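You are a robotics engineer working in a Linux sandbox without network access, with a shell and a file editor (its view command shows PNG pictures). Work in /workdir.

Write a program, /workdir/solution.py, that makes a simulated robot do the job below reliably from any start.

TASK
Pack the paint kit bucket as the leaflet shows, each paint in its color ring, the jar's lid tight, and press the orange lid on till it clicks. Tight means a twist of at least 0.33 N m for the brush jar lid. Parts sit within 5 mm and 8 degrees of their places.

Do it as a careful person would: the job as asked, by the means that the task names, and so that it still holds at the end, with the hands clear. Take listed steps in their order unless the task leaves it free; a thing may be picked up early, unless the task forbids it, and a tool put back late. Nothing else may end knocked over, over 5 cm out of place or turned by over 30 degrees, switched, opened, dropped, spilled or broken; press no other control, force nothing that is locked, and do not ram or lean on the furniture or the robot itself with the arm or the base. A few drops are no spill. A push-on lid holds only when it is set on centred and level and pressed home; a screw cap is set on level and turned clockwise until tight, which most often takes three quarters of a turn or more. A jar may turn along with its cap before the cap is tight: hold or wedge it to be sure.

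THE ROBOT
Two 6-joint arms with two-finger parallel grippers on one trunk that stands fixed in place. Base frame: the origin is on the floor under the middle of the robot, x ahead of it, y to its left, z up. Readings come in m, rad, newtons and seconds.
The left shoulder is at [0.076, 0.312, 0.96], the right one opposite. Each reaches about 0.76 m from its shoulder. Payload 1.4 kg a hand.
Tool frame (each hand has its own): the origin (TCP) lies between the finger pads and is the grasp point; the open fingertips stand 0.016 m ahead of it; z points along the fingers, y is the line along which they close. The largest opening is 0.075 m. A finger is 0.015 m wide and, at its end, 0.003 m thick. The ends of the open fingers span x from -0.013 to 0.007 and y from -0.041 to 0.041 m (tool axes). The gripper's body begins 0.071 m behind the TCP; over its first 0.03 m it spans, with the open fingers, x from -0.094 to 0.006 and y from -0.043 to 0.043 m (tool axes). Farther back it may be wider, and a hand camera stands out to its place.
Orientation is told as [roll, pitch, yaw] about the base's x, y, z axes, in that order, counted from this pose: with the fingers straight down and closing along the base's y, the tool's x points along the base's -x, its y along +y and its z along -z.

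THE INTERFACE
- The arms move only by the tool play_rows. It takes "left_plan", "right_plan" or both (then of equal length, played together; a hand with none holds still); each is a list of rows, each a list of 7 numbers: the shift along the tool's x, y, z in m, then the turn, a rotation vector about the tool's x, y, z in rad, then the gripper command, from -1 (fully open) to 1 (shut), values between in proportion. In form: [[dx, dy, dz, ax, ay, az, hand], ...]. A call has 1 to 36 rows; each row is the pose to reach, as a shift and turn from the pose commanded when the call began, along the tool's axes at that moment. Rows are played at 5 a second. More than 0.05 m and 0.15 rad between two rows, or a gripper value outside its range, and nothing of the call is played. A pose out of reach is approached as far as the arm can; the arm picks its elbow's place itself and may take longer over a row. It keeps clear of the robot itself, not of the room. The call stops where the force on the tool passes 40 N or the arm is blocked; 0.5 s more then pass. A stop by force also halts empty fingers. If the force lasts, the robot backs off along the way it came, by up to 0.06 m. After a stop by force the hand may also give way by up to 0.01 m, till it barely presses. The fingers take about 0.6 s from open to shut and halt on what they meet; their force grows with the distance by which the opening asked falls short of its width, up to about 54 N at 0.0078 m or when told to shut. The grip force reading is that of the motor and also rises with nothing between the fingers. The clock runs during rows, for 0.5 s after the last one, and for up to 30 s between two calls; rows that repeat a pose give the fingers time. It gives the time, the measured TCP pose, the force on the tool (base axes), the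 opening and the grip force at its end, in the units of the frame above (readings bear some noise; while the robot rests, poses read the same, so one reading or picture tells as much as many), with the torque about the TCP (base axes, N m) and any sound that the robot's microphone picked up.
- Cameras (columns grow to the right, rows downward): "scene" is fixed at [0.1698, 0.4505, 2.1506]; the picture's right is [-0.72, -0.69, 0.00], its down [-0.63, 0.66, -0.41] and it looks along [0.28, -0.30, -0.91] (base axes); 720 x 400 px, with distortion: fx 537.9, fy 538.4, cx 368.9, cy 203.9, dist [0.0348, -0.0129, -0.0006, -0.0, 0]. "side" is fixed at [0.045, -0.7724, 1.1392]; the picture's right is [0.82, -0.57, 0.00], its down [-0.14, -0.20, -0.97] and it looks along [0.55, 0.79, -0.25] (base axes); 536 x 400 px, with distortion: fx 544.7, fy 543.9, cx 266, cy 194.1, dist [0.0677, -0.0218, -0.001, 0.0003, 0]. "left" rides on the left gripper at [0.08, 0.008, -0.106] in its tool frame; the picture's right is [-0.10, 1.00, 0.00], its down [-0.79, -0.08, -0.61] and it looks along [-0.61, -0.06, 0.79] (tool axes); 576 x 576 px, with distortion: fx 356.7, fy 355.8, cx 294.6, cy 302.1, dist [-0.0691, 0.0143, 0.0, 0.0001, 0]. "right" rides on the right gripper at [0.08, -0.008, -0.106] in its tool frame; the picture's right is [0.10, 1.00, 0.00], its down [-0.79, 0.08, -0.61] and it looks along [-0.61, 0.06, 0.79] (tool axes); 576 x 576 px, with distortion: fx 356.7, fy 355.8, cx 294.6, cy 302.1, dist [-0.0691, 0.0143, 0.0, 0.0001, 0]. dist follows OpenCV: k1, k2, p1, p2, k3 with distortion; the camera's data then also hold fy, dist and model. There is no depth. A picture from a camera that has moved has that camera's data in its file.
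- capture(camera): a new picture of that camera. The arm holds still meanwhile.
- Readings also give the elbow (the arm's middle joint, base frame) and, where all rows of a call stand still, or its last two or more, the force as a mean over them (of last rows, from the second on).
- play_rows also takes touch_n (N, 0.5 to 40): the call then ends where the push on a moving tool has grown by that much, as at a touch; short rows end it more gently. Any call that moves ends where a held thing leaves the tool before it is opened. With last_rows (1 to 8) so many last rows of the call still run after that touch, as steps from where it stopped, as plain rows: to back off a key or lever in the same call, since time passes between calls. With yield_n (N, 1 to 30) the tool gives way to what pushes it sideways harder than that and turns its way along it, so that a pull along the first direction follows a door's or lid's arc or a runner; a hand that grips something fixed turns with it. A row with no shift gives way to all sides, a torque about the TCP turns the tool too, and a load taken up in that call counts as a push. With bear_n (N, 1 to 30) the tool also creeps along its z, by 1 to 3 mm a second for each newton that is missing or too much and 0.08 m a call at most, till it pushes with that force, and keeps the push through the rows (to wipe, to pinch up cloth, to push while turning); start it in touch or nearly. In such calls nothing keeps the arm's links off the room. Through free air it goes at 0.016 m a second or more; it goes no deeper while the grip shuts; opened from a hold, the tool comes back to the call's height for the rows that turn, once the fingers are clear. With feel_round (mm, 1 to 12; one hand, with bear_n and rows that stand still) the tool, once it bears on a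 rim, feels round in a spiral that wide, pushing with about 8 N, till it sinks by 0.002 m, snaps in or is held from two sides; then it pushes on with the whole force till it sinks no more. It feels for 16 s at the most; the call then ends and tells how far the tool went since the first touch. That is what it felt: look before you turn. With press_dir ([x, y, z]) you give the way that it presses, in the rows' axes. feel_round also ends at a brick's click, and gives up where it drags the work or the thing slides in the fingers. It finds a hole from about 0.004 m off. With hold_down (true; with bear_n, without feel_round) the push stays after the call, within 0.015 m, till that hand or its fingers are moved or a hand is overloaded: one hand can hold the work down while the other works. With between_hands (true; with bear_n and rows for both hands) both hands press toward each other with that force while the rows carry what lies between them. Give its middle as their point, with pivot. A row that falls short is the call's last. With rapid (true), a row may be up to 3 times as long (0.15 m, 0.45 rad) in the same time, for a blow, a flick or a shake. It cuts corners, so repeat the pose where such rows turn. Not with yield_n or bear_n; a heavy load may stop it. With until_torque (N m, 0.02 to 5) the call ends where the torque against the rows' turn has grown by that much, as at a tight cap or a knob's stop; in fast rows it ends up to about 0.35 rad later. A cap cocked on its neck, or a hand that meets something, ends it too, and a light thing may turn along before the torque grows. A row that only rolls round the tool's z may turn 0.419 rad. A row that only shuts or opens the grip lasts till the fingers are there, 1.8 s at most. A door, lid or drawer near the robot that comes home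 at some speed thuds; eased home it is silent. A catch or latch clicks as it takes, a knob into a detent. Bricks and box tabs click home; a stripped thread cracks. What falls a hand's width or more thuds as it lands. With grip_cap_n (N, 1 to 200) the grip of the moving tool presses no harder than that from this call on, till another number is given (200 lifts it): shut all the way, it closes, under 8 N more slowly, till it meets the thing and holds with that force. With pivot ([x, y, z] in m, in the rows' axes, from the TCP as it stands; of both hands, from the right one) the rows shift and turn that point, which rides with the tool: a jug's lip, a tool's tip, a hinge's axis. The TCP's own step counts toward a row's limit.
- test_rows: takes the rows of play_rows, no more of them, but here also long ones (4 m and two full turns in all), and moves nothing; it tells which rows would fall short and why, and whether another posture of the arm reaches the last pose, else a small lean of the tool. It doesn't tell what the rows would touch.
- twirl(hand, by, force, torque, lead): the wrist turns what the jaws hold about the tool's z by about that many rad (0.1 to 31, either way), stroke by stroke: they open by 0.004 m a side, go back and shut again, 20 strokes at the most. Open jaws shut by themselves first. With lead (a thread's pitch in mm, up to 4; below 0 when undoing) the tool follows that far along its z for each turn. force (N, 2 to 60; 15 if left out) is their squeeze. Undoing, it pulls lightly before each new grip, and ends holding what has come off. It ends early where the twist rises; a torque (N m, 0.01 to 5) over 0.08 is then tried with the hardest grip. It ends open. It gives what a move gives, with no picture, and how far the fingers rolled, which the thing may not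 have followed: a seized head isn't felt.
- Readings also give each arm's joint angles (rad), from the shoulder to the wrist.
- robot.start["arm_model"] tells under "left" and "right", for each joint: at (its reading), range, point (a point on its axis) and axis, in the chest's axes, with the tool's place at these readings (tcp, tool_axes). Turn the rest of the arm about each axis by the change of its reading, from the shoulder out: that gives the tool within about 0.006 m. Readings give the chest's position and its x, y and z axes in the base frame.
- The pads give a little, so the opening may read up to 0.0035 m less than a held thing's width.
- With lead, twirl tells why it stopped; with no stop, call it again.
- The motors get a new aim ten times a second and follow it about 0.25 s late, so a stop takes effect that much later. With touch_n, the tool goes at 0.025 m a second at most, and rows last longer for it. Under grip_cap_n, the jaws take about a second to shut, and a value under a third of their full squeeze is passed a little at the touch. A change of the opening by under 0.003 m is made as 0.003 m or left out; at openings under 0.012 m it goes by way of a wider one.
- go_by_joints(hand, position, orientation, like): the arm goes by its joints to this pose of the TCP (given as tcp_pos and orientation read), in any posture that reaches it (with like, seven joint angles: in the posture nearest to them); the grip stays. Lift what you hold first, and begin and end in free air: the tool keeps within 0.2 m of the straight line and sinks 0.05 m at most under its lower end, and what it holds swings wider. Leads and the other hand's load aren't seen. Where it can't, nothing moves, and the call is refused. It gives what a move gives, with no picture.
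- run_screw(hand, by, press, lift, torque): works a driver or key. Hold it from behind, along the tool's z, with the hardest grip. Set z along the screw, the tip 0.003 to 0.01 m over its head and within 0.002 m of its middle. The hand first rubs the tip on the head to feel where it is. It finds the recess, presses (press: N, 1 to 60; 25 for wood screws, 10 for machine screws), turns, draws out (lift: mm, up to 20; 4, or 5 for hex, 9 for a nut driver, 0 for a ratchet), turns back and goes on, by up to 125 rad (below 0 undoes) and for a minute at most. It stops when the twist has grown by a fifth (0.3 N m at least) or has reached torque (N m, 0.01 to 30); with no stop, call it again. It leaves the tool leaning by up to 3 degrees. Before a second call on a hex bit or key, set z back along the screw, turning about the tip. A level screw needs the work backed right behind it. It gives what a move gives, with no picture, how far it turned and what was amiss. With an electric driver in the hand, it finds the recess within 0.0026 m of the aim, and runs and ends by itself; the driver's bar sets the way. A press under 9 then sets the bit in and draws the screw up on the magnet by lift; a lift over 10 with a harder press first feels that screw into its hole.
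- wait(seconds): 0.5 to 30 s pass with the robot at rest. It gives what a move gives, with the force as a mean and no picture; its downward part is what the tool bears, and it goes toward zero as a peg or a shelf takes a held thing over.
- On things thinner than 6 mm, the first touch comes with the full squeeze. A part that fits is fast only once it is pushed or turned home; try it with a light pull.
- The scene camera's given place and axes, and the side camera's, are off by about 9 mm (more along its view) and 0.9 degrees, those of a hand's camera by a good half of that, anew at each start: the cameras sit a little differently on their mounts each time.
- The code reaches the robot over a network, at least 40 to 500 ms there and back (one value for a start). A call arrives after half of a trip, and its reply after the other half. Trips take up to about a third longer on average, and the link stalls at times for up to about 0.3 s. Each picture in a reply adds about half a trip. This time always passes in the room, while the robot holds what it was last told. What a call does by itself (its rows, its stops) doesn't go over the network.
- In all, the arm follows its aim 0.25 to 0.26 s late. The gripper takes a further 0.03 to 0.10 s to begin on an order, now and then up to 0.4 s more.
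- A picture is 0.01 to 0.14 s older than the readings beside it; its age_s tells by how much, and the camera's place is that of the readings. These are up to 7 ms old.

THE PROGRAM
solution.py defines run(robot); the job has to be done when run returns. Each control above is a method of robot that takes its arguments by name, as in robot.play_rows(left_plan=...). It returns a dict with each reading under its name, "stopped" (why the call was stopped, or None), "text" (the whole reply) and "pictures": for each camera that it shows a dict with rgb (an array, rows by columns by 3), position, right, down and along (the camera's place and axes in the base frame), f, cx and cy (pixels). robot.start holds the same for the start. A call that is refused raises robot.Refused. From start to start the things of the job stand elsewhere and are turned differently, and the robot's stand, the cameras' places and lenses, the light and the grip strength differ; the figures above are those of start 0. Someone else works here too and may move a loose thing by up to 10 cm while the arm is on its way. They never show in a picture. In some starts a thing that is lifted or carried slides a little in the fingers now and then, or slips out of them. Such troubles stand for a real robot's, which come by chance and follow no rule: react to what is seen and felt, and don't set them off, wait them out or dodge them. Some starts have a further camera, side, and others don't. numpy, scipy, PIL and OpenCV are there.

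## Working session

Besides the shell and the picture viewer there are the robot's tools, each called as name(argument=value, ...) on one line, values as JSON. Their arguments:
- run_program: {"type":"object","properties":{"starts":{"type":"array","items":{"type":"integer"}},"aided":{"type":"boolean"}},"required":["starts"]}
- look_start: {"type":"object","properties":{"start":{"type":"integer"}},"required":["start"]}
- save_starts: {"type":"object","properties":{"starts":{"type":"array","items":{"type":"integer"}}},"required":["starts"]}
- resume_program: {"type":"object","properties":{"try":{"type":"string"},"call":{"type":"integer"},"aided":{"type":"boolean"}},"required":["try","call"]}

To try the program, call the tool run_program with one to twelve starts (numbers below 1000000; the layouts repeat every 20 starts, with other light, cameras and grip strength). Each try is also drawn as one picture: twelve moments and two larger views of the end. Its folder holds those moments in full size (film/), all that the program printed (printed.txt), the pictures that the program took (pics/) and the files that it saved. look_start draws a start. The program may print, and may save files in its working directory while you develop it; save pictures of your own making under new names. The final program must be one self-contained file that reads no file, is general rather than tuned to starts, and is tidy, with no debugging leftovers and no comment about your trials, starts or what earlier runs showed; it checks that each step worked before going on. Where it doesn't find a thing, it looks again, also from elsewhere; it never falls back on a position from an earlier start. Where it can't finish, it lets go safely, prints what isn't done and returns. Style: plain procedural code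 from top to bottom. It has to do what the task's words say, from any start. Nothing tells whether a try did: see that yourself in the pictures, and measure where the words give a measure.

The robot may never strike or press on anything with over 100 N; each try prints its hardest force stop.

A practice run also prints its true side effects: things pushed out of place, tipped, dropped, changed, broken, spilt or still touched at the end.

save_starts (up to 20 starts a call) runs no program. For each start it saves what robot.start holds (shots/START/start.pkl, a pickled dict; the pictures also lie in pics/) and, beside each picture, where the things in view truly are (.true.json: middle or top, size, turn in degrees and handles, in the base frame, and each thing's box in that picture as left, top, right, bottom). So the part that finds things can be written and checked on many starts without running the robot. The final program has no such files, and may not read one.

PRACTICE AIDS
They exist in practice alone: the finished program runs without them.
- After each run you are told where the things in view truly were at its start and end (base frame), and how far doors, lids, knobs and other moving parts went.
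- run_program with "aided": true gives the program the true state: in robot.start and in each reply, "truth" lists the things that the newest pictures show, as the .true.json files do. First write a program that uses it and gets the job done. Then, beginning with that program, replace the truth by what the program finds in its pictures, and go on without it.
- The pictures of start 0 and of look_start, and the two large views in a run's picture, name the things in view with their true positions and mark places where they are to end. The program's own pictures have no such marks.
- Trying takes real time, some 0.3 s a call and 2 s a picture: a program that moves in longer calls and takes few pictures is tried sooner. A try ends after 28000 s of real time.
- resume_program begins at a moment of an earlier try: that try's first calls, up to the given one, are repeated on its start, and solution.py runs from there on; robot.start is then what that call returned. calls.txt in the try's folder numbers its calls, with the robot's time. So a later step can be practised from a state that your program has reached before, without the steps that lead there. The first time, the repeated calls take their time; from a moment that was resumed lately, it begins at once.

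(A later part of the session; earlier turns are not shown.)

```bash
cd /workdir; cat src/e_move.py src/f_plan.py
```

```text
# ---------------------------------------------------------------- moving the arms

def heed(w, reply):
    """Takes in the readings of a reply."""
    w.reply = reply
    for hand, arm in w.arms.items():
        q = solve(arm, tool_reading(reply, hand), np.array(reply[hand + "_joint angles"])[JOINTS])[0][0]
        keep, shake = np.exp(-norm(q - arm.q) / 0.6), arm.slots[2]
        w.x[shake] *= keep
        w.P[shake, :] *= keep
        w.P[:, shake] *= keep
        loosen(w, shake, SHAKE * np.sqrt(1 - keep ** 2))
        arm.way = np.clip(arm.way + (q - arm.q) / 0.003, -1, 1)
        arm.q, arm.opening = q, reply[hand + "_opening"]
    refresh(w, w.x)


def rows_for(arm, aims):
    steps = inv(chain(arm, arm.aim)[0]) @ chain(arm, np.array(aims))[0]
    return np.c_[steps[:, :3, 3], rotvec(steps), np.full(len(steps), arm.grip)].tolist()


def play(w, arm, aims, **options):
    """Plays joint aims as rows. Returns whether all of them were played."""
    reply = w.robot.play_rows(**{arm.name + "_plan": rows_for(arm, aims)}, **options)
    heed(w, reply)
    whole = not reply["stopped"] and "out of reach" not in reply["text"]
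    arm.aim = aims[-1] if whole else arm.q + arm.side * PLAY
    if "now the measured one" in reply["text"]:
        arm.aim, arm.side = arm.q, np.zeros(6)
    return whole


def travel(w, arm, path, pace=1.0, rest=2):
    """Goes through a list of joint readings. The aim runs ahead of each joint by the play that friction gives it."""
    corners, q, moved = [arm.aim], arm.q, 0
    for target in path:
        step = np.where(np.abs(target - q) > 7e-4, target - q, 0)
        side = np.where(step != 0, np.sign(step), arm.side)
        corners += [corners[-1] + (side - arm.side) * PLAY, corners[-1] + (side - arm.side) * PLAY + step]
        q, arm.side, moved = q + step, side, moved + np.abs(step)
    line = np.concatenate([[corners[0]], *[between(a, b, 8) for a, b in zip(corners, corners[1:])]])
    T = chain(arm, line)[0]
    strides = gap(T[:-1], T[1:])
    effort = np.maximum(norm(strides[:, :3]) / 0.04, norm(strides[:, 3:]) / 0.12)
    slack = np.arange(len(effort)) // 8 % 2 == 0
    clock = np.r_[0, np.cumsum(effort / np.where(slack, 1, pace) + 1e-9)]
    ticks = np.r_[between(0, clock[-1] - min(0.35, 0.3 * clock[-1]), int(np.ceil(clock[-1]))), [clock[-1]] * rest, clock[-1]]
    aims = np.stack([np.interp(ticks, clock, column) for column in line.T], 1)
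    whole = all(play(w, arm, aims[k:k + 36]) for k in range(0, len(aims), 36))
    if whole:
        arm.way = np.where(moved > 0.03, arm.side, arm.way)
        refresh(w, w.x)
    return whole


def ease(w, arm):
    """Lets the aim sink back to where the arm is, so that it neither bears nor presses."""
    arm.side = np.zeros(6)
    play(w, arm, between(arm.aim, arm.q, 1 + int(np.abs(arm.aim - arm.q).sum() / 0.06)))


def set_fingers(w, arm, opening):
    arm.grip = float(np.clip(1 - opening / 0.0375, -1, 1))
    play(w, arm, [arm.aim] * 3)


def miss_of(arm, T, point):
    """The shift of a point of the tool, and the turn, that are missing to the pose T."""
    return np.r_[apply(T, point) - apply(arm.T, point), rotvec(T @ inv(arm.T))]


def home_in(w, arm, T, point=np.zeros(3), within=MM, tries=4, pace=0.4):
    """Brings the tool to a nearby pose by the readings, caring most for one of its points. Returns the miss there."""
    for _ in range(tries):
        miss = miss_of(arm, T, point)
        if norm(miss * [1, 1, 0.5, 0.05, 0.05, 0.05]) < within:
            break
        if norm(miss * [1, 1, 1, 0.2, 0.2, 0.2]) > 0.01:
            target, margin = (a[0] for a in reach(w, arm, T, arm.q))
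            if margin < 0:
                break
        else:
            _, points, axes = chain(arm, arm.q)
            lever = apply(chain(arm, arm.q)[0], point) - points
            J = np.c_[np.cross(axes, lever), 0.08 * axes]
            target = arm.q + np.linalg.solve(J @ J.T + 0.02 ** 2 * np.eye(6), J @ (miss * [1, 1, 1, 0.08, 0.08, 0.08]))
        turning = np.where(np.abs(target - arm.q) > 7e-4, np.sign(target - arm.q) - arm.way, 0)
        travel(w, arm, [target - turning * w.x[arm.joint_slot[12:]]], pace)
    return miss_of(arm, T, point)


# ---------------------------------------------------------------- keeping clear

def gripper(arm, opening):
    """Points on the hand in its tool frame, each with the room that it needs."""
    ribs = np.array([[(6.5, 0, 15), (7.5, 0, -15), (8, 2, -50), (8, 3, -70)],
                     [(6.5, 2.5, 15), (8, 7, -15), (8.5, 21, -50), (8.5, 24, -70)],
                     [(-6, 0, 15), (-29, 0, -15), (-59, 2, -50), (-66, 3, -70)],
                     [(-6, 2.5, 15), (-29, 4, -15), (-59, 10, -50), (-66, 20, -70)]]) * MM
    faces = np.concatenate(between(ribs[:2], ribs[2:], 4)[:3])
    finger = np.concatenate([between(a, b, n) for lines, n in ((ribs, 11), (faces, 3)) for line in lines for a, b in zip(line, line[1:])]
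                            + [ribs[:, 0]])
    corners = np.array([(6, 45, -71), (-94, 45, -71), (-94, -45, -71), (6, -45, -71), (6, 45, -71)]) * MM
    body = np.concatenate([between(a, b, 14) for a, b in zip(corners, corners[1:])] + [between(corners[0], corners[2], 6)])
    balls = np.r_[between((-44 * MM, 0, -0.08), (-44 * MM, 0, -0.26), 6), between((0, 0, -0.14), arm.given_mount[:3, 3], 5)]
    P = np.concatenate([*on_fingers(finger, opening), body, balls])
    needs = np.r_[np.where(P[:-11, 2] > 8 * MM, -4, 0), [38] * 6, [8] * 4, 18] * MM
    return P, needs


def clearance(arm, T, opening, things, load=None):
    """The least room that the hand, with the points of a load, has among things at each of the poses T."""
    P, needs = gripper(arm, opening)
    if load is not None:
        P, needs = np.r_[P, load], np.r_[needs, np.zeros(len(load))]
    P = apply(T, P)
    standing = [t for t in things if t.name != "mat"]
    space = room(standing, P, 0.065)
    return ((np.minimum(space, P[..., 2]) if len(standing) < len(things) else space) - needs).min(-1)


def tip_point(w, arm):
    """The point of the tool that matters most: the foot of what it holds, else the grasp point."""
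    return apply(inv(arm.T), w.things[arm.holds].T[:3, 3]) if arm.holds else np.zeros(3)


def column(w, arm, T, lifts, near):
    """Joint readings for the pose T raised by each lift, leaning forward no more than the arm needs; None where it can't."""
    pivot = apply(T, tip_point(w, arm))
    across = np.cross(unit(np.r_[pivot[:2] - arm.points[0, :2], 0]), Z)
    leans = frame(pivot) @ spin(across, np.arange(0, 42, 3) * DEG) @ frame(-pivot) @ T
    q, margin = reach(w, arm, np.stack([raised(leans, dz) for dz in lifts]), near)
    good = margin.reshape(len(lifts), -1) > 0.05
    return [row[fine.argmax()] if fine.any() else None for row, fine in zip(q.reshape(len(lifts), -1, 6), good)]


def go_over(w, arm, T):
    """Takes the tool up, across and down to the pose T, as low as is safe. Returns whether it got there."""
    goal = column(w, arm, T, [0], None)[0]
    if goal is None:
        return False
    things = known(w, [arm.holds])
    load = apply(inv(arm.T) @ w.things[arm.holds].T, w.things[arm.holds].skin[::3]) if arm.holds else None
    heights = np.arange(min(arm.T[2, 3], T[2, 3]), 0.34, 0.02)
    up = column(w, arm, arm.T, np.maximum(heights - arm.T[2, 3], 0), arm.q)
    down = column(w, arm, T, np.maximum(heights - T[2, 3], 0), goal)
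    ways = [k for k in range(len(heights)) if up[k] is not None and down[k] is not None]
    if not ways:
        return False
    opening = arm.opening if arm.holds else max(arm.opening, 0.0375 * (1 - arm.grip))
    rooms = [clearance(arm, true_tool(w, arm, between(up[k], down[k], 24)), opening, things, load).min() for k in ways]
    top = ways[np.argmax(np.minimum(rooms, 0.025) - 1e-5 * np.arange(len(ways)))]
    pace = 0.7 if arm.holds else 1.0
    rising = [up[k] for k in ways if k <= top and heights[k] > arm.T[2, 3] + 5 * MM]
    sinking = [down[k] for k in ways[::-1] if k < top and heights[k] > T[2, 3] + 5 * MM] + [goal]
    if rising and not travel(w, arm, rising, pace, rest=0):
        return False
    if heights[top] < T[2, 3] + 5 * MM:
        return travel(w, arm, [goal], pace)
    return travel(w, arm, [down[top]], pace, rest=0) and travel(w, arm, sinking, 0.6 * pace)


def pointing(position, bearing, lean):
    """The tool's pose at a position, its fingers leaning from straight down toward a bearing."""
    return frame(position) @ spin(Z, bearing) @ spin(-Y, lean) @ DOWN


def park(w, arm):
    """Takes an arm out of the way, to its own side."""
    side = np.sign(arm.points[0, 1])
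    T = pointing(np.r_[arm.points[0, :2] + [0.21, 0.19 * side], 0.25], 0.5 * side, 0)
    if norm(arm.T[:3, 3] - T[:3, 3]) > 0.07:
        go_over(w, arm, T)
# ---------------------------------------------------------------- choosing grasps and spots

PAD = np.array([-2, 0, 5]) * MM
LEANS = np.array([-45, -30, -20, -10, 0, 8, 15, 22, 30, 37, 45, 52, 60]) * DEG
GRIPS = dict(  # the point between the pads, the bearing and sideways slant of the fingers, and the width there
    paint=[((0, 0, 74), 0, 0, 26)], varnish=[((0, 0, 74), 0, 0, 31)], jar=[((0, 0, 70), 0, 0, 38.8)],
    cap=[((0, 0, 13), 0, 0, 45)], dauber=[((0, 0, 28), 0, 0, 14)],
    brush=[((x, -8, z), yaw, slant, 16) for yaw in (90, -90)
           for x, z, slant in ((0, 12, 0), (2, 13.6, 20), (-2, 13.6, -20), (3.5, 14.6, 28), (-3.5, 14.6, -28))],
    caddy=[((0, y, 74), yaw, 0, 10.2) for y in (0, -15, 15) for yaw in (90, -90)],
    tray=[((0, 0, 24), 90, 0, 9.2), ((0, 0, 24), 0, 0, 56)],
    lid=[((0, y, 30), 90, 0, 14) for y in (0, -15, 15)],
    bucket=[((x, -108.4, 122), yaw, 0, 2.8) for x in (0, -20, 20) for yaw in (0, 180)]
    + [((-78, 0, 122), yaw, 0, 2.8) for yaw in (90, -90)])


def grasps_of(name):
    """Each way to hold a thing: the tool's pose in the thing's frame, the width there, and what speaks against it."""
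    grasps, widths, against = [], [], []
    for point, yaw, slant, width in GRIPS["paint" if name in PAINTS else name.split()[0]]:
        grasps.append(frame(np.multiply(point, MM)) @ spin(Y, slant * DEG) @ pointing(np.zeros(3), yaw * DEG, LEANS) @ frame(-PAD))
        widths.append(np.full(len(LEANS), width * MM))
        against.append((name != "bucket") * abs(point[1]) / 100 + abs(slant) / 40 + 0.5 * np.abs(LEANS - 5 * DEG))
    return np.concatenate(grasps), np.concatenate(widths), np.concatenate(against)


def alike(name, T):
    """The poses that come to the same as T for a thing."""
    return T @ spin(Z, np.arange(symmetry(name)) * 2 * np.pi / symmetry(name))


def posed(w, name, T):
    """A copy of a thing at another pose."""
    return Record(**{**vars(w.things[name]), "T": T})


def merits(w, arm, T, opening, things, lift, target=()):
    """How good tool poses T are, for reach and room, there and on the way up by lift: under 0 if they won't do."""
    shape, T = T.shape[:-2], T.reshape(-1, 4, 4)
    opening, merit = np.broadcast_to(opening, shape).ravel(), np.full(len(T), -1.0)
    k = np.flatnonzero((T[:, 2, 2] < -0.3) & (norm(apply(T, [(-0.044, 0, -0.24)])[:, 0, :2] - arm.points[0, :2]) < 0.56))
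    margin = np.zeros(len(T))
    for dz in (0, lift):
        if len(k):
            found = reach(w, arm, raised(T[k], dz))[1]
            margin[k] = np.minimum(margin[k], found) if dz else found
            k = k[margin[k] > 0.07]
    standing = [t for t in things if t.name != "mat"]
    for width in np.unique(opening[k]):
        m = k[opening[k] == width]
        space = np.min([clearance(arm, raised(T[m], dz), width, standing) for dz in (0, 0.015, 0.04)], 0)
        fits = (space > 0) & (clearance(arm, T[m], width, [w.things["mat"], *target]) > 0)
        merit[m] = np.where(fits, 1.5 * np.sqrt(np.clip(space / 0.012, 0, 1)) + 0.8 * np.minimum(margin[m] / 0.2, 1), -1)
    return merit.reshape(shape)


def wide(width):
    return np.minimum(width + 0.018, 0.075)


def holds_on(w, name, T, things):
    """For each hand the grasps that it can take on a thing at T, with their merits and the tool's poses."""
    grasps, widths, against = grasps_of(name)
    tools, holds = alike(name, T)[None] @ grasps[:, None], []
    for arm in w.arms.values():
        merit = merits(w, arm, tools, wide(widths)[:, None], things, 0.03, [posed(w, name, T)])
        best, k = (merit - 1e-3 * norm(rotvec(tools @ DOWN))).argmax(1), np.flatnonzero(merit.max(1) > 0)
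        if len(k):
            holds.append(Record(arm=arm, merit=merit.max(1)[k], tools=tools[k, best[k]], grasps=grasps[k], widths=widths[k],
                                against=against[k]))
    return holds


def holds_now(w, name, things):
    """The same for a thing where it is; if it is in a hand, just that grasp."""
    thing = w.things[name]
    if thing.parent not in HANDS:
        return holds_on(w, name, thing.T, things)
    arm = w.arms[thing.parent]
    return [Record(arm=arm, merit=np.array([2.0]), tools=arm.T[None], grasps=(inv(thing.T) @ arm.T)[None],
                   widths=np.array([arm.width]), against=np.zeros(1))]


def leaving(w, arm, name, seat, things, grasps, widths):
    """For each grasp its best merit at a seat, and the thing's pose, turn and drop for that."""
    turns, drops = alike(name, np.eye(4)), np.linspace(0, seat.drop, 3 if seat.drop else 1)
    poses = np.concatenate([raised(seat_pose(w, seat) @ turns, dz) for dz in drops])
    merit = np.concatenate([merits(w, arm, part[None] @ grasps[:, None], widths[:, None] + 0.007, things, seat.entry - dz + 0.008)
                            for part, dz in zip(np.split(poses, len(drops)), drops)], 1)
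    merit = np.where(merit > 0, merit - np.repeat(drops, len(turns)) * 10, merit)
    best = (merit - 1e-3 * norm(rotvec(poses[None] @ grasps[:, None] @ DOWN))).argmax(1)
    return merit.max(1), turns[best % len(turns)], drops[best // len(turns)]


def seat_on(parent, local, entry=0.0, drop=0.0):
    """A place for a thing: entry is how far above it the thing begins to go in, drop how far it may be let fall."""
    return Record(parent=parent, local=local, entry=entry, drop=drop)


def seat_pose(w, seat):
    return node_of(w, seat.parent, w.x)[0] @ seat.local


def plan_carry(w, name, holds, seat, things):
    """The best of these holds to take a thing to a seat, or None."""
    best = None
    for hold in holds:
        there = leaving(w, hold.arm, name, seat, things, hold.grasps, hold.widths)[0]
        total = np.where(there > 0, 2 + np.minimum(there, hold.merit) + 0.3 * (there + hold.merit) - hold.against, 0)
        i = total.argmax()
        if total[i] > (best.merit if best else 0):
            best = Record(arm=hold.arm, tool=hold.tools[i], grasp=hold.grasps[i], width=hold.widths[i], merit=total[i])
    return best
```

```bash
cd /workdir; cat src/g_find.py src/h_carry.py
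```

```text
# ---------------------------------------------------------------- finding things

LARGE = ["lid", "caddy", "tray", "bucket"]
PLAIN = 0.6


def locate(w, names, pics, centre=None, radius=None):
    """Searches pictures for things, on the whole mat or round a centre. The plainest finds are taken first."""
    if centre is None:
        mat = w.things["mat"]
        centre, radius = mat.T[:2, 3], np.abs(mat.T[:2, :2]) @ mat.high[:2]

    def best(name):
        return max((search(w, pic, name, centre, radius) for pic in pics), key=lambda find: find[0])

    finds, taken = {name: best(name) for name in names}, []
    for _ in range(3 * len(names)):
        name = max(finds, key=lambda n: finds[n][0], default=None)
        if name is None or finds[name][0] < PLAIN:
            break
        T = finds.pop(name)[1]
        if vacant(w, name, T[:3, 3], 0.005):
            turns = alike(name, T)
            put(w, name, None, turns[norm(rotvec(turns @ inv(w.things[name].T))).argmin()], 5 * ON_MAT)
            taken.append(name)
        else:
            finds[name] = best(name)
    return taken


def make_way(w, arm):
    for other in w.arms.values():
        if other is not arm:
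            park(w, other)


def view_from(w, arm, spot):
    """Takes a picture from high up, with a spot of the table near its middle."""
    toward = spot[:2] - arm.points[0, :2]
    out = np.clip(norm(toward) - 0.08, 0.25, 0.42)
    stand, lean = arm.points[0, :2] + unit(toward) * out, np.clip(1.8 * (norm(toward) - out), 12 * DEG, 35 * DEG)
    make_way(w, arm)
    go_over(w, arm, pointing(np.r_[stand, 0.235], np.arctan2(*toward[::-1]), lean))
    if arm.opening < 0.07:
        set_fingers(w, arm, 0.075)
    return look(w, arm.name)


def views(w, arms):
    """Pictures of each arm's half of the mat."""
    mat = w.things["mat"].T[:3, 3]
    for arm in arms:
        for y in (0.33, 0.07):
            yield view_from(w, arm, mat + [-0.05, y * np.sign(arm.points[0, 1]), 0])


def find_mat(w, pic):
    """Finds the mat in the picture from above, trying other heights of the table if need be."""
    found = []
    for rise in (0, -0.04, 0.04, -0.08, 0.08):
        trial = Record(**{**vars(pic), "C": raised(pic.C, -rise)})
        found.append((*search(w, trial, "mat", (0.58, 0), (0.15, 0.15)), rise))
        if found[-1][0] > 0.2:
            break
    _, T, rise = max(found, key=lambda find: find[0])
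    if T is None:
        raise RuntimeError("the mat was not found")
    w.level += rise
    put(w, "mat", None, T, 20 * ON_MAT * [1, 1, 0, 0, 0, 0.2])
    pic.C = raised(pic.C, -rise)


def unknown(w):
    return [name for name, thing in w.things.items() if not thing.known]


def survey(w):
    """Finds the large things from above, and then all the rest from the hands."""
    for hand, arm in w.arms.items():
        prepare(w, hand, w.robot.start["pictures"][hand])
        park(w, arm)
    above = take_picture(w, "scene")
    find_mat(w, above)
    locate(w, LARGE, [above])
    for thing in known(w):
        loosen(w, thing.slot, 0.02 * ON_MAT * [1, 1, 0, 0, 0, 0.1])
    fit(w, above)
    pics = list(views(w, w.arms.values()))
    locate(w, [name for name in unknown(w) if name in LARGE], pics)
    locate(w, unknown(w), pics)
    for name in unknown(w):
        hunt(w, name)


def shows(pic, name, share=0.4):
    """Whether a good share of a thing's edges were where they should be in a picture."""
    found, count = pic.support.get(name, (0, 0))
    return found > share and count >= 10


def observe(w, arm):
    """Looks with a hand's camera, and notes what is no longer where it stood."""
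    pic = look(w, arm.name)
    for thing in known(w, ["mat"]):
        if thing.parent is None and pic.support.get(thing.name, (0, 0))[1] > 25 and not shows(pic, thing.name, 0.25):
            thing.doubted |= agreement(pic, pic.C, thing, known(w, [thing.name]), grey_of(w, pic, pic.C)) < 0.25
    return pic


def hunt(w, name):
    """Looks for a lost thing from one place after another."""
    thing = w.things[name]
    arms = sorted((a for a in w.arms.values() if not a.holds), key=lambda a: norm(a.points[0] - thing.T[:3, 3]))
    if thing.known:
        pic = view_from(w, arms[0], thing.T[:3, 3])
        if shows(pic, name, 0.5) or locate(w, [name], [pic], thing.T[:2, 3], np.array([0.12, 0.12])):
            thing.doubted = False
            look(w, arms[0].name)
            return
    for pic in views(w, arms):
        if locate(w, [name], [pic]):
            return
    for arm in arms:
        park(w, arm)
    if not locate(w, [name], [look(w, "scene")]):
        raise RuntimeError(f"the {name} was not found")


def settle_doubts(w):
    for thing in known(w):
        if thing.doubted:
            hunt(w, thing.name)
# ---------------------------------------------------------------- taking and setting down

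def lifted(w, arm, T, heights, pace=0.5):
    """Takes the tool straight through the pose T raised by each height."""
    path = [q for q in column(w, arm, T, heights, arm.q) if q is not None]
    return bool(path) and travel(w, arm, path, pace)


def let_go(w, arm, parent, spread):
    """Opens the fingers a little; what they held now rides on the parent."""
    name, arm.holds = arm.holds, None
    ease(w, arm)
    if name:
        put(w, name, parent, w.things[name].T, spread)
    set_fingers(w, arm, arm.opening + 0.008)


def take(w, name, plan):
    """Closes the fingers on a thing, after a look from above it and one from close by. Returns whether they hold it."""
    arm, thing = plan.arm, w.things[name]
    start = thing.T
    grasp = inv(start) @ plan.tool
    others = known(w, ["mat", *family(w, name)])
    space = min(clearance(arm, plan.tool, wide(plan.width), others), 8 * MM)
    make_way(w, arm)
    arm.grip = 1 - wide(plan.width) / 0.0375
    if not go_over(w, arm, raised(plan.tool, 0.05)):
        return False
    if not shows(observe(w, arm), name):
        thing.doubted = True
        return False
    if norm(thing.T[:3, 3] - start[:3, 3]) > 0.015 or clearance(arm, thing.T @ grasp, wide(plan.width), others) < space - 2 * MM:
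        return False
    home_in(w, arm, raised(thing.T @ grasp, 0.035), within=2.5 * MM)
    lifted(w, arm, thing.T @ grasp, [0.015, 0])
    for _ in range(3):
        if not shows(observe(w, arm), name, 0.3) or norm(thing.T[:3, 3] - start[:3, 3]) > 0.02:
            lifted(w, arm, arm.T, [0.025, 0.05])
            thing.doubted = True
            return False
        if norm(miss_of(arm, thing.T @ grasp, PAD)[:3]) < 2 * MM:
            break
        if norm(home_in(w, arm, thing.T @ grasp, PAD, 1.2 * MM)[:3]) < 1.5 * MM:
            break
    held = inv(arm.T) @ thing.T
    set_fingers(w, arm, 0)
    if not -0.005 < arm.opening - plan.width < 0.003:
        set_fingers(w, arm, wide(plan.width))
        lifted(w, arm, arm.T, [0.025, 0.05])
        loosen(w, thing.slot, 0.005 * ON_MAT)
        return False
    put(w, name, arm.name, arm.T @ clamped(name, held, grasp), [1.5, 0.3, 1.5, 8, 25, 8])
    arm.holds, arm.width = name, arm.opening
    return True


def clamped(name, held, grasp):
    """A thing's pose in the tool frame once the pads have centred it and squared it up."""
    pinched = apply(grasp, PAD)
    across = held[:3, :3] @ grasp[:3, 1]
    R = turn(np.cross(across, Y)) @ held[:3, :3]
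    return frame(apply(held, pinched) * [1, 0, 1] - R @ pinched, R)


def still_held(arm):
    return arm.opening > arm.width - 0.002


def goal_of(w, arm, seat, height):
    """The tool's pose that brings the held thing to a height over its seat."""
    return raised(seat_pose(w, seat), height) @ inv(w.things[arm.holds].T) @ arm.T


def short_of(w, arm, seat, height):
    return miss_of(arm, goal_of(w, arm, seat, height), tip_point(w, arm))


def all_clear(w, arm, seat):
    """Looks, and tells whether the thing is still held and all round its seat is as it was."""
    observe(w, arm)
    spot = seat_pose(w, seat)[:3, 3]
    return still_held(arm) and not any(t.doubted and norm(t.T[:3, 3] - spot) < 0.3 for t in known(w))


def line_up(w, arm, seat, height, within):
    """Brings the held thing to a height over its seat, by sight. Returns whether all was clear."""
    for _ in range(4):
        if not all_clear(w, arm, seat):
            return False
        if norm(short_of(w, arm, seat, height) * [1, 1, 0.3, 0.03, 0.03, 0.03]) < within:
            break
        home_in(w, arm, goal_of(w, arm, seat, height), tip_point(w, arm), 0.6 * within)
    return True


def lower(w, arm, seat, start):
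    """Lowers the held thing from a height into its seat. Returns whether it went far enough."""
    heights = np.linspace(start, seat.drop - MM, 2 + int((start - seat.drop) / 0.02))[1:]
    lifted(w, arm, goal_of(w, arm, seat, 0), heights, 0.3)
    left = -short_of(w, arm, seat, seat.drop)[2]
    if 1.5 * MM < left < 8 * MM:
        lifted(w, arm, arm.T, [-left - MM], 0.3)
    return -short_of(w, arm, seat, seat.drop)[2] < (max(3 * MM, 0.3 * (seat.entry - seat.drop)) if seat.parent else 0.012)


def bring_in(w, arm, seat):
    """Takes the held thing into a seat without letting go. Returns the seat as it was used, or None if it failed."""
    thing = w.things[arm.holds]
    things = known(w, family(w, thing.name))
    _, turned, drop = leaving(w, arm, thing.name, seat, things, (inv(thing.T) @ arm.T)[None], np.array([arm.width]))
    seat = seat_on(seat.parent, seat.local @ turned[0], seat.entry, drop[0])
    shaft = apply(raised(seat_pose(w, seat), np.arange(0, 0.14, 0.02)), thing.skin[::4])
    near = [apply(t.T, t.skin)[:, 2].max() for t in things if room([t], shaft).min() < 0.02]
    over, poised = max(near, default=0) - seat_pose(w, seat)[2, 3] + 0.025, seat.entry + 0.006
    if not go_over(w, arm, goal_of(w, arm, seat, over)) or not all_clear(w, arm, seat):
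        return None
    home_in(w, arm, goal_of(w, arm, seat, over - 0.008), tip_point(w, arm), 2.5 * MM)
    lifted(w, arm, goal_of(w, arm, seat, 0), np.linspace(over - 0.008, poised, 2 + int((over - poised) / 0.03))[1:])
    for _ in range(3):
        if not line_up(w, arm, seat, poised, 1.3 * MM if seat.entry else 3.5 * MM):
            break
        if lower(w, arm, seat, poised):
            return seat
        ease(w, arm)
        lifted(w, arm, goal_of(w, arm, seat, 0), [poised])
    lifted(w, arm, arm.T, np.linspace(0, over - poised, 4)[1:])
    return None


def set_down(w, arm, seat):
    """Puts the held thing in a seat and lets go. Returns whether it is seen to stand there."""
    thing, seat = w.things[arm.holds], bring_in(w, arm, seat)
    if seat is None:
        return False
    rest = seat_pose(w, seat) if seat.parent else frame(thing.T[:3, 3] * [1, 1, 0]) @ spin(Z, yaw_of(thing.T))
    let_go(w, arm, seat.parent, ON_MAT)
    put(w, thing.name, seat.parent, rest, 2 * leeway(Record(parent=seat.parent)))
    lifted(w, arm, arm.T, [0.02, 0.045])
    return shows(observe(w, arm), thing.name)


def free_spots(w, name, things, hand):
    """Poses on the mat with room for a thing, the roomiest and handiest first."""
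    mat, skin = w.things["mat"], w.things[name].skin
    grid = np.mgrid[mat.low[0]:mat.high[0]:0.006, mat.low[1]:mat.high[1]:0.012, 0:1].reshape(3, -1).T
    turns = spin(Z, np.array([0, -np.pi / 2, np.pi / 2] if name.startswith("brush") else [0.0]))
    T = (frame(apply(mat.T, grid) * [1, 1, 0])[:, None] @ turns).reshape(-1, 4, 4)
    far = norm(T[:, :2, 3] - w.arms[hand].points[0, :2])
    T, far = T[far < 0.56], far[far < 0.56]
    P = apply(T, skin[::1 + len(skin) // 40])
    space = room([t for t in things if t.name != "mat"], P).min(1)
    inner = apply(inv(mat.T), 0.7 * P + 0.3 * T[:, None, :3, 3])
    good = (space > 7 * MM) & vacant(w, name, T[:, :3, 3]) & (np.abs(inner[..., :2]) < mat.high[:2]).all((1, 2))
    spots = []
    for spot in T[good][np.argsort((np.maximum(far, 0.4) - 8 * np.minimum(space, 0.025))[good])]:
        if all(norm(spot[:3, 3] - other[:3, 3]) > 0.05 or norm(spot[:3, 0] - other[:3, 0]) > 1 for other in spots):
            spots.append(spot)
    return spots


def stopover(w, name, seat, now, then):
    """A free spot that a thing can be brought to among the things now, and later be taken from to its seat."""
    holds = holds_now(w, name, now)
    best, best_merit = None, 0
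    for hand in HANDS:
        for spot in free_spots(w, name, now + then, hand)[:6]:
            first = plan_carry(w, name, holds, seat_on(None, spot), now)
            onward = plan_carry(w, name, holds_on(w, name, spot, then), seat, then) if first or best_merit < 1 else None
            merit = onward and (first.merit + onward.merit if first else 0.1 * onward.merit)
            if merit and merit > best_merit:
                best, best_merit = seat_on(None, spot), merit
    if best is None:
        raise RuntimeError(f"no way was found to bring the {name} to its place")
    return best


def carry(w, name, choose_seat):
    """Brings a thing to the seat that choose_seat gives, by way of a free spot where no hand can do it in one go."""
    for _ in range(8):
        settle_doubts(w)
        things, goal = known(w, family(w, name)), choose_seat(w, name)
        holds = holds_now(w, name, things)
        seat, plan = goal, plan_carry(w, name, holds, goal, things)
        if not plan:
            seat = stopover(w, name, goal, things, things)
            plan = plan_carry(w, name, holds, seat, things)
        if not plan:
            break
        if (plan.arm.holds or take(w, name, plan)) and set_down(w, plan.arm, seat) and seat is goal:
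            return
    raise RuntimeError(f"the {name} could not be brought to its place")
```

```bash
cd /workdir; cat src/j_job.py src/z_dev.py; cat off.py m.py lg sub.py; cat tmp/x1.py
```

```text
# ---------------------------------------------------------------- the job

def seat_mm(parent, position, entry, drop=0):
    return seat_on(parent, frame(np.multiply(position, MM)), entry * MM, drop * MM)


SEATS = {"caddy": seat_mm("bucket", (0, 0, 4), 94, 8),
         "jar": seat_mm("caddy", (*HOLES["jar"][:2], 4), 24, 12),
         "cap": seat_mm("jar", (0, 0, 64), 12),
         **{name: seat_mm("caddy", (*HOLES[name][:2], 4), 24, 12) for name in ("varnish", *PAINTS)},
         "tray": seat_mm("bucket", (0, 0, 98.5), 37),
         "brush 1": seat_mm("tray", (46, 0, 3), 9), "brush 2": seat_mm("tray", (-46, 0, 3), 9),
         "dauber 1": seat_mm("tray", (0, 66, 3), 9), "dauber 2": seat_mm("tray", (0, -66, 3), 9),
         "lid": seat_mm("bucket", (0, 0, 124), 11.5)}
WORK_PLACE = frame((0.455, -0.03, 0))


def end_pose(name):
    return end_pose(SEATS[name].parent) @ SEATS[name].local if name in SEATS else WORK_PLACE


def staged(w, name):
    """The other things as they will stand when this one's turn comes."""
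    before = ["bucket", *list(SEATS)[:list(SEATS).index(name)]]
    return [posed(w, other, end_pose(other)) for other in before] + known(w, [*before, name])


def end_seat(name):
    return seat_on(None, end_pose(name), SEATS[name].entry, SEATS[name].drop)


def waiting_spot(w, name):
    return stopover(w, name, end_seat(name), known(w, [name]), staged(w, name))


def clear_for_bucket(w, name):
    """Sets a small thing aside if it is in the bucket's way, or could not be packed from where it is."""
    thing, then = w.things[name], staged(w, name)
    in_the_way = room(then[:1], apply(thing.T, thing.skin)).min() < 0.015
    if in_the_way or not plan_carry(w, name, holds_now(w, name, then), end_seat(name), then):
        carry(w, name, waiting_spot)


def steps(w):
    small = [name for name in SEATS if name not in LARGE]
    todo = [("room for the bucket", clear_for_bucket, name) for name in sorted(small, key=lambda n: (n in HOLES, -w.things[n].high[1]))]
    todo.append(("bucket", lambda w, name: carry(w, name, lambda w, name: seat_on(None, WORK_PLACE)), "bucket"))
    return todo + [(name, lambda w, name: carry(w, name, lambda w, name: SEATS[name]), name) for name in SEATS]


def run(robot):
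    w = new_world(robot)
    survey(w)
    for _, action, name in steps(w):
        action(w, name)
import pickle, time, os, sys, traceback, copy
np.set_printoptions(precision=1, suppress=True, linewidth=200)
RESUME = None; STOP = 99; VERB = 1; AFTER = None
D = Record(calls=0, pics=0, truth=None, t0=time.time(), clock=0)
TRUE = {"caddy": "paint caddy", "varnish": "varnish bottle", "jar": "brush jar", "tray": "brush tray", "cap": "brush jar lid", "lid": "paint kit lid", "brush": "short foam brush", "dauber": "sponge dauber"}
class Spy:
    def __init__(s, r): s.r = r; s.start = r.start; s.Refused = r.Refused
    def __getattr__(s, k):
        def f(**a):
            D.calls += 1; r = getattr(s.r, k)(**a); D.clock = r.get("time_s", D.clock); D.last = r
            if r.get("truth") and k == "capture": D.truth = r["truth"]
            extra = [l for l in r["text"].split("\n") if any(x in l.lower() for x in ("sound", "heard", "reach", "stopped", "short"))]
            if r["stopped"] or extra or VERB > 2: say("  !", k, {x: y for x, y in a.items() if "plan" not in x}, (" | ".join(extra) or str(r["stopped"]))[:130])
            return r
        return f
def say(*a, loud=False):
    os.makedirs("dbg", exist_ok=True); print(f"[{D.calls}]", *a, file=open("dbg/log.txt", "a"))
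    if loud: print(f"[{D.calls} {D.clock:.0f}s]", *a, flush=True)
def snapshot(w):
    return dict(x=w.x, P=w.P, level=w.level, arms=w.arms, cameras=w.cameras, calls=D.calls, pics=D.pics, extra={k: v for k, v in vars(w).items() if k not in ("robot", "x", "P", "level", "arms", "cameras", "things", "reply")},
                things={n: {k: v for k, v in vars(t).items() if k not in ("shape", "skin", "G", "low", "high")} for n, t in w.things.items()})
def restore(s, robot=None):
    w = Record(robot=robot, x=s["x"].copy(), P=s["P"].copy(), level=s["level"], arms=copy.deepcopy(s["arms"]), cameras=s["cameras"], things={}, reply=None, **s["extra"])
    for n, shape in kit_shapes().items():
        skin = skin_of(shape); w.things[n] = Record(shape=shape, skin=skin, low=skin.min(0), high=skin.max(0), **{"doubted": False, **s["things"][n]})
    refresh(w, w.x); D.calls, D.pics = s["calls"], s["pics"]
    return w
def overlay(w, pic, k=1.0):
    T = known(w); E = visible_edges(pic, pic.C, T, T); uv = project(pic, pic.C, E.P)
    im = cv2.resize(np.clip(pic.image * (0.7 + 0.3 * pic.clear[..., None]) * 1.2, 0, 255).astype("u1"), None, fx=k, fy=k, interpolation=cv2.INTER_CUBIC)
    if len(uv):
        off, sure = find_edges(pic, uv, E.n, E.step, 2)
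        for u, o, s in zip(uv, off, sure): cv2.circle(im, tuple(int(round(v)) for v in (u + .5) * k - .5), 1, (0, 255, 0) if s > .3 and abs(o) < 1.2 else (255, 0, 255), -1)
    return im
def true_of(w, name):
    if not D.truth or name in ("mat", "bucket"): return None
    t = w.things[name]; c = apply(inv(node_of(w, "base", w.x)[0]) @ t.T, (t.low + t.high) / 2)
    L = [e for e in (D.truth["things"] if isinstance(D.truth, dict) else D.truth) if e["name"] == TRUE.get(name.split()[0], "travel paint")]
    if not L: return None
    e = min(L, key=lambda e: norm(e["centre"] - c)); return (c - e["centre"]) * 1e3, e
_take_picture, _look, _put, _travel, _home_in = take_picture, look, put, travel, home_in
def take_picture(w, camera):
    p = w.robot.capture(camera=camera)["pictures"][camera]; D.pics += 1
    os.makedirs("dbg", exist_ok=True); s = snapshot(w); s["P"] = s["P"].astype("f4"); s["truth"] = D.truth; s["camera"] = camera
    s["picture"] = {**p, "rgb": cv2.imencode(".png", p["rgb"])[1]}
    pickle.dump(s, open(f"dbg/p{D.pics:03d}.pkl", "wb"))
    return prepare(w, camera, p)
def look(w, camera):
    pic = _look(w, camera); S = pic.support; arm = w.arms.get(camera)
    cv2.imwrite(f"dbg/p{D.pics:03d}.jpg", overlay(w, pic)[..., ::-1], [1, 85])
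    o = f"  look {D.pics} {camera[0]} all {np.average([v[0] for v in S.values()], weights=[v[1] for v in S.values()]) if S else 0:.2f}"
    o += " low:" + ",".join(f"{n}{v[0]:.1f}/{v[1]}" for n, v in S.items() if v[0] < 0.4 and v[1] > 15 and n != "mat")
    n = getattr(D, "focus", None)
    if n:
        o += f" | {n} {S.get(n, (0, 0))[0]:.2f}/{S.get(n, (0, 0))[1]}"; a = true_of(w, n); par = getattr(D, "parent", None); b = true_of(w, par) if par and w.things[n].parent else None
        if a: o += f" err {a[0] - b[0]} rel" if b else f" err {a[0]}"; o += f" tilt {tilt_of(w.things[n].T) / DEG:.1f}/{a[1]['tilt']}"
    if VERB: say(o)
    return pic
def home_in(w, arm, T, *a, **k):
    m0 = miss_of(arm, T, a[0] if a else np.zeros(3)); c = D.calls; m = _home_in(w, arm, T, *a, **k)
    if VERB > 1: say("  home", m0 * 1e3, "->", m * 1e3, D.calls - c)
    return m
_set_fingers = set_fingers
def set_fingers(w, arm, opening):
    _set_fingers(w, arm, opening)
    if opening == 0: say(f"  shut {arm.opening * 1e3:.1f}")
def wrap_fn(name, before=None, show=lambda r: r):
    f = globals()[name]
    def g(w, *a, **k):
        if before: before(w, *a, **k)
        r = f(w, *a, **k); say(name, "->", show(r)); return r
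    globals()[name] = g
def _b_take(w, name, plan):
    D.focus = name; g = plan.grasp
    say(f"take {name} at {w.things[name].T[:3, 3] * 1e3} {plan.arm.name} merit {plan.merit:.1f} lean {np.arccos(-g[2, 2]) / DEG:.0f} bearing {yaw_of(plan.tool @ DOWN) / DEG:.0f}")
def _b_set(w, arm, seat, *a):
    D.parent = seat.parent; say(f"set {arm.holds} w {arm.opening * 1e3:.1f} on {seat.parent} {seat_pose(w, seat)[:3, 3] * 1e3}")
wrap_fn("take", _b_take); wrap_fn("set_down", _b_set); wrap_fn("hunt", lambda w, n: say("hunt", n)); wrap_fn("locate")
def run(robot):
    spy = Spy(robot)
    if RESUME:
        w = restore(pickle.load(open(f"/workdir/runs/{RESUME[0]}/dbg/s{RESUME[1]}.pkl", "rb")), spy); first = RESUME[-1]
    else:
        w = new_world(spy); survey(w); first = 0
        say("survey", " ".join(f"{t.name}{t.T[:2, 3] * 1e3}" for t in known(w)), f"cpu {time.time() - D.t0:.0f}")
    os.makedirs("dbg", exist_ok=True)
    try:
        for i, (tag, action, name) in enumerate(steps(w)):
            if i < first: continue
            pickle.dump(snapshot(w), open(f"dbg/s{i}.pkl", "wb")); D.focus = None
            if i >= STOP: say("STOP", i); break
            say(f"== STEP {i} {tag} {name} real {time.time() - D.t0:.0f}"); action(w, name)
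        if AFTER: AFTER(w)
    except Exception:
        say(traceback.format_exc()[-500:], loud=True); pickle.dump(snapshot(w), open("dbg/send.pkl", "wb"))
    say("END real", round(time.time() - D.t0), loud=True)
import sys,glob,subprocess,os
parts=[open(f).read() for f in sorted(glob.glob('/workdir/src/[a-y]_*.py'))]+[open('/workdir/src/z_dev.py').read()]
open('/workdir/devlib.py','w').write('\n\n'.join(parts)); sys.path.insert(0,'/workdir')
from devlib import *
import devlib
def rundir(run,s=''): return sorted(glob.glob(f'/workdir/runs/{run:03d}_start{s}*'))[0]
def load(run,key,s=''):
    return restore(pickle.load(open(f'{rundir(run,s)}/dbg/s{key}.pkl','rb')))
def loadpic(run,n,s=''):
    S=pickle.load(open(f'{rundir(run,s)}/dbg/p{n:03d}.pkl','rb')); S['P']=S['P'].astype(float); w=restore(S); D.truth=S['truth']
    p=dict(S['picture']); p['rgb']=cv2.imdecode(p['rgb'],1); return w,prepare(w,S['camera'],p)
def save(ims,cols=3):
    h=max(i.shape[0] for i in ims); w=max(i.shape[1] for i in ims); ims=[np.pad(i,((0,h-i.shape[0]),(0,w-i.shape[1]),(0,0))) for i in ims]
    cols=min(cols,len(ims)); ims+=[ims[0]*0]*(-len(ims)%cols)
    cv2.imwrite('/workdir/tmp/a.png',np.vstack([np.hstack(ims[i:i+cols]) for i in range(0,len(ims),cols)])[...,::-1])
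import sys,glob,cv2,numpy as np
# usage: m.py run n1 n2 ... [crop=x0,y0,x1,y1] [k=scale] [raw]
run=glob.glob(f'/workdir/runs/{int(sys.argv[1]):03d}_*'+''.join(a[2:] for a in sys.argv if a.startswith('s=')))[0]; crop=None;k=None;ims=[];cols=3
for a in sys.argv[2:]:
    if a.startswith('crop='): crop=[int(v) for v in a[5:].split(',')]
    if a.startswith('k='): k=float(a[2:])
    if a.startswith('c='): cols=int(a[2:])
for a in sys.argv[2:]:
    if a.isdigit():
        if 'raw' in sys.argv:
            import pickle; sys.path.insert(0,'/workdir'); im=cv2.imdecode(pickle.load(open(f'{run}/dbg/p{int(a):03d}.pkl','rb'))['picture']['rgb'],1)[...,::-1].copy()
        else: im=cv2.imread(f'{run}/dbg/p{int(a):03d}.jpg')
        if crop: im=im[crop[1]:crop[3],crop[0]:crop[2]]
        elif im.shape[0]==576: im=im[:500]
        im=cv2.resize(im,None,fx=k or .8,fy=k or .8,interpolation=cv2.INTER_AREA if (k or .8)<1 else cv2.INTER_CUBIC); cv2.putText(im,a,(4,16),0,.5,(0,255,255),1); ims.append(im)
h=max(i.shape[0] for i in ims); w=max(i.shape[1] for i in ims); ims=[np.pad(i,((0,h-i.shape[0]),(0,w-i.shape[1]),(0,0))) for i in ims]
cols=min(cols,len(ims)); ims+=[ims[0]*0]*(-len(ims)%cols)
cv2.imwrite('/workdir/tmp/a.png',np.vstack([np.hstack(ims[i:i+cols]) for i in range(0,len(ims),cols)]))
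#!/bin/bash
# lg run [start] -> log
cat /workdir/runs/$(printf %03d $1)_start$2*/dbg/log.txt | sed 's/ low: |/ |/; s/ low:$//; s/  */ /g; s/\[ /[/g'
def sub(f,a,b,n=1):
    f='/workdir/src/'+f if '/' not in f else f
    s=open(f).read(); assert s.count(a)>=1,(f,a); open(f,'w').write(s.replace(a,b) if n==0 else s.replace(a,b,n))
def tr(w, tag):
    w.robot.capture(camera="right"); E = {e["name"]: e for e in D.truth}; o = tag
    for k in ("brush jar lid", "brush jar", "paint caddy"):
        if k in E: e = E[k]; o += f" | {k[-3:]} {np.array(e['centre']) * 1e3 - [400, -100, 800]} y{e['yaw']:.0f} t{e['tilt']}"
    say(o)
def raw(w, arm, rows, tag, **o):
    r = w.robot.play_rows(right_plan=[[*x, arm.grip] for x in rows], **o); heed(w, r); arm.aim = arm.q; arm.side = np.zeros(6)
    say(tag, "F", np.array(r["right_ft_force"]), "M", np.array(r["right_torque"]) * 100, f"b {yaw_of(arm.T @ DOWN) / DEG:.0f} o {arm.opening * 1e3:.1f}", r["stopped"]); return r
def AFTER(w):
    arm = w.arms["right"]; t = w.things["cap"]
    tool = pointing(apply(t.T, [0, 0, 0.013]), 60 * DEG, -5 * DEG) @ frame(-PAD)
    assert take(w, "cap", Record(arm=arm, tool=tool, grasp=inv(t.T) @ tool, width=0.045, merit=0))
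    seat = SEATS["cap"]; seat = seat_on("jar", seat.local @ spin(Z, yaw_of(t.T) - yaw_of(seat_pose(w, seat))), 0.012); D.parent = "jar"
    go_over(w, arm, goal_of(w, arm, seat, 0.09)); observe(w, arm); home_in(w, arm, goal_of(w, arm, seat, 0.08), tip_point(w, arm), 2.5 * MM)
    lifted(w, arm, goal_of(w, arm, seat, 0), [0.05, 0.018]); line_up(w, arm, seat, 0.018, 1.3 * MM); tr(w, "poised")
    pickle.dump(snapshot(w), open("dbg/spoised.pkl", "wb"))
    r = raw(w, arm, [[0] * 6] * 12, "bear", bear_n=8); say(r["text"][:900]); tr(w, "down")
    for k in range(3):
        r = raw(w, arm, [[0, 0, 0, 0, 0, a] for a in [.1, .2, .3, .4, .5, .6, .7, .8, .8]], "turn", bear_n=8); tr(w, "turned")
        arm.grip = 1 - 0.051 / 0.0375; raw(w, arm, [[0] * 6] * 3, "open"); tr(w, "open")
        raw(w, arm, [[0, 0, 0, 0, 0, -a] for a in [.1, .2, .3, .4, .5, .6, .7, .8, .8]], "back"); tr(w, "back")
        arm.grip = 1; raw(w, arm, [[0] * 6] * 3, "shut")
    r = w.robot.twirl(hand="right", by=0.7, force=30, lead=3); heed(w, r); say(r["text"][:700]); tr(w, "twirl")
```

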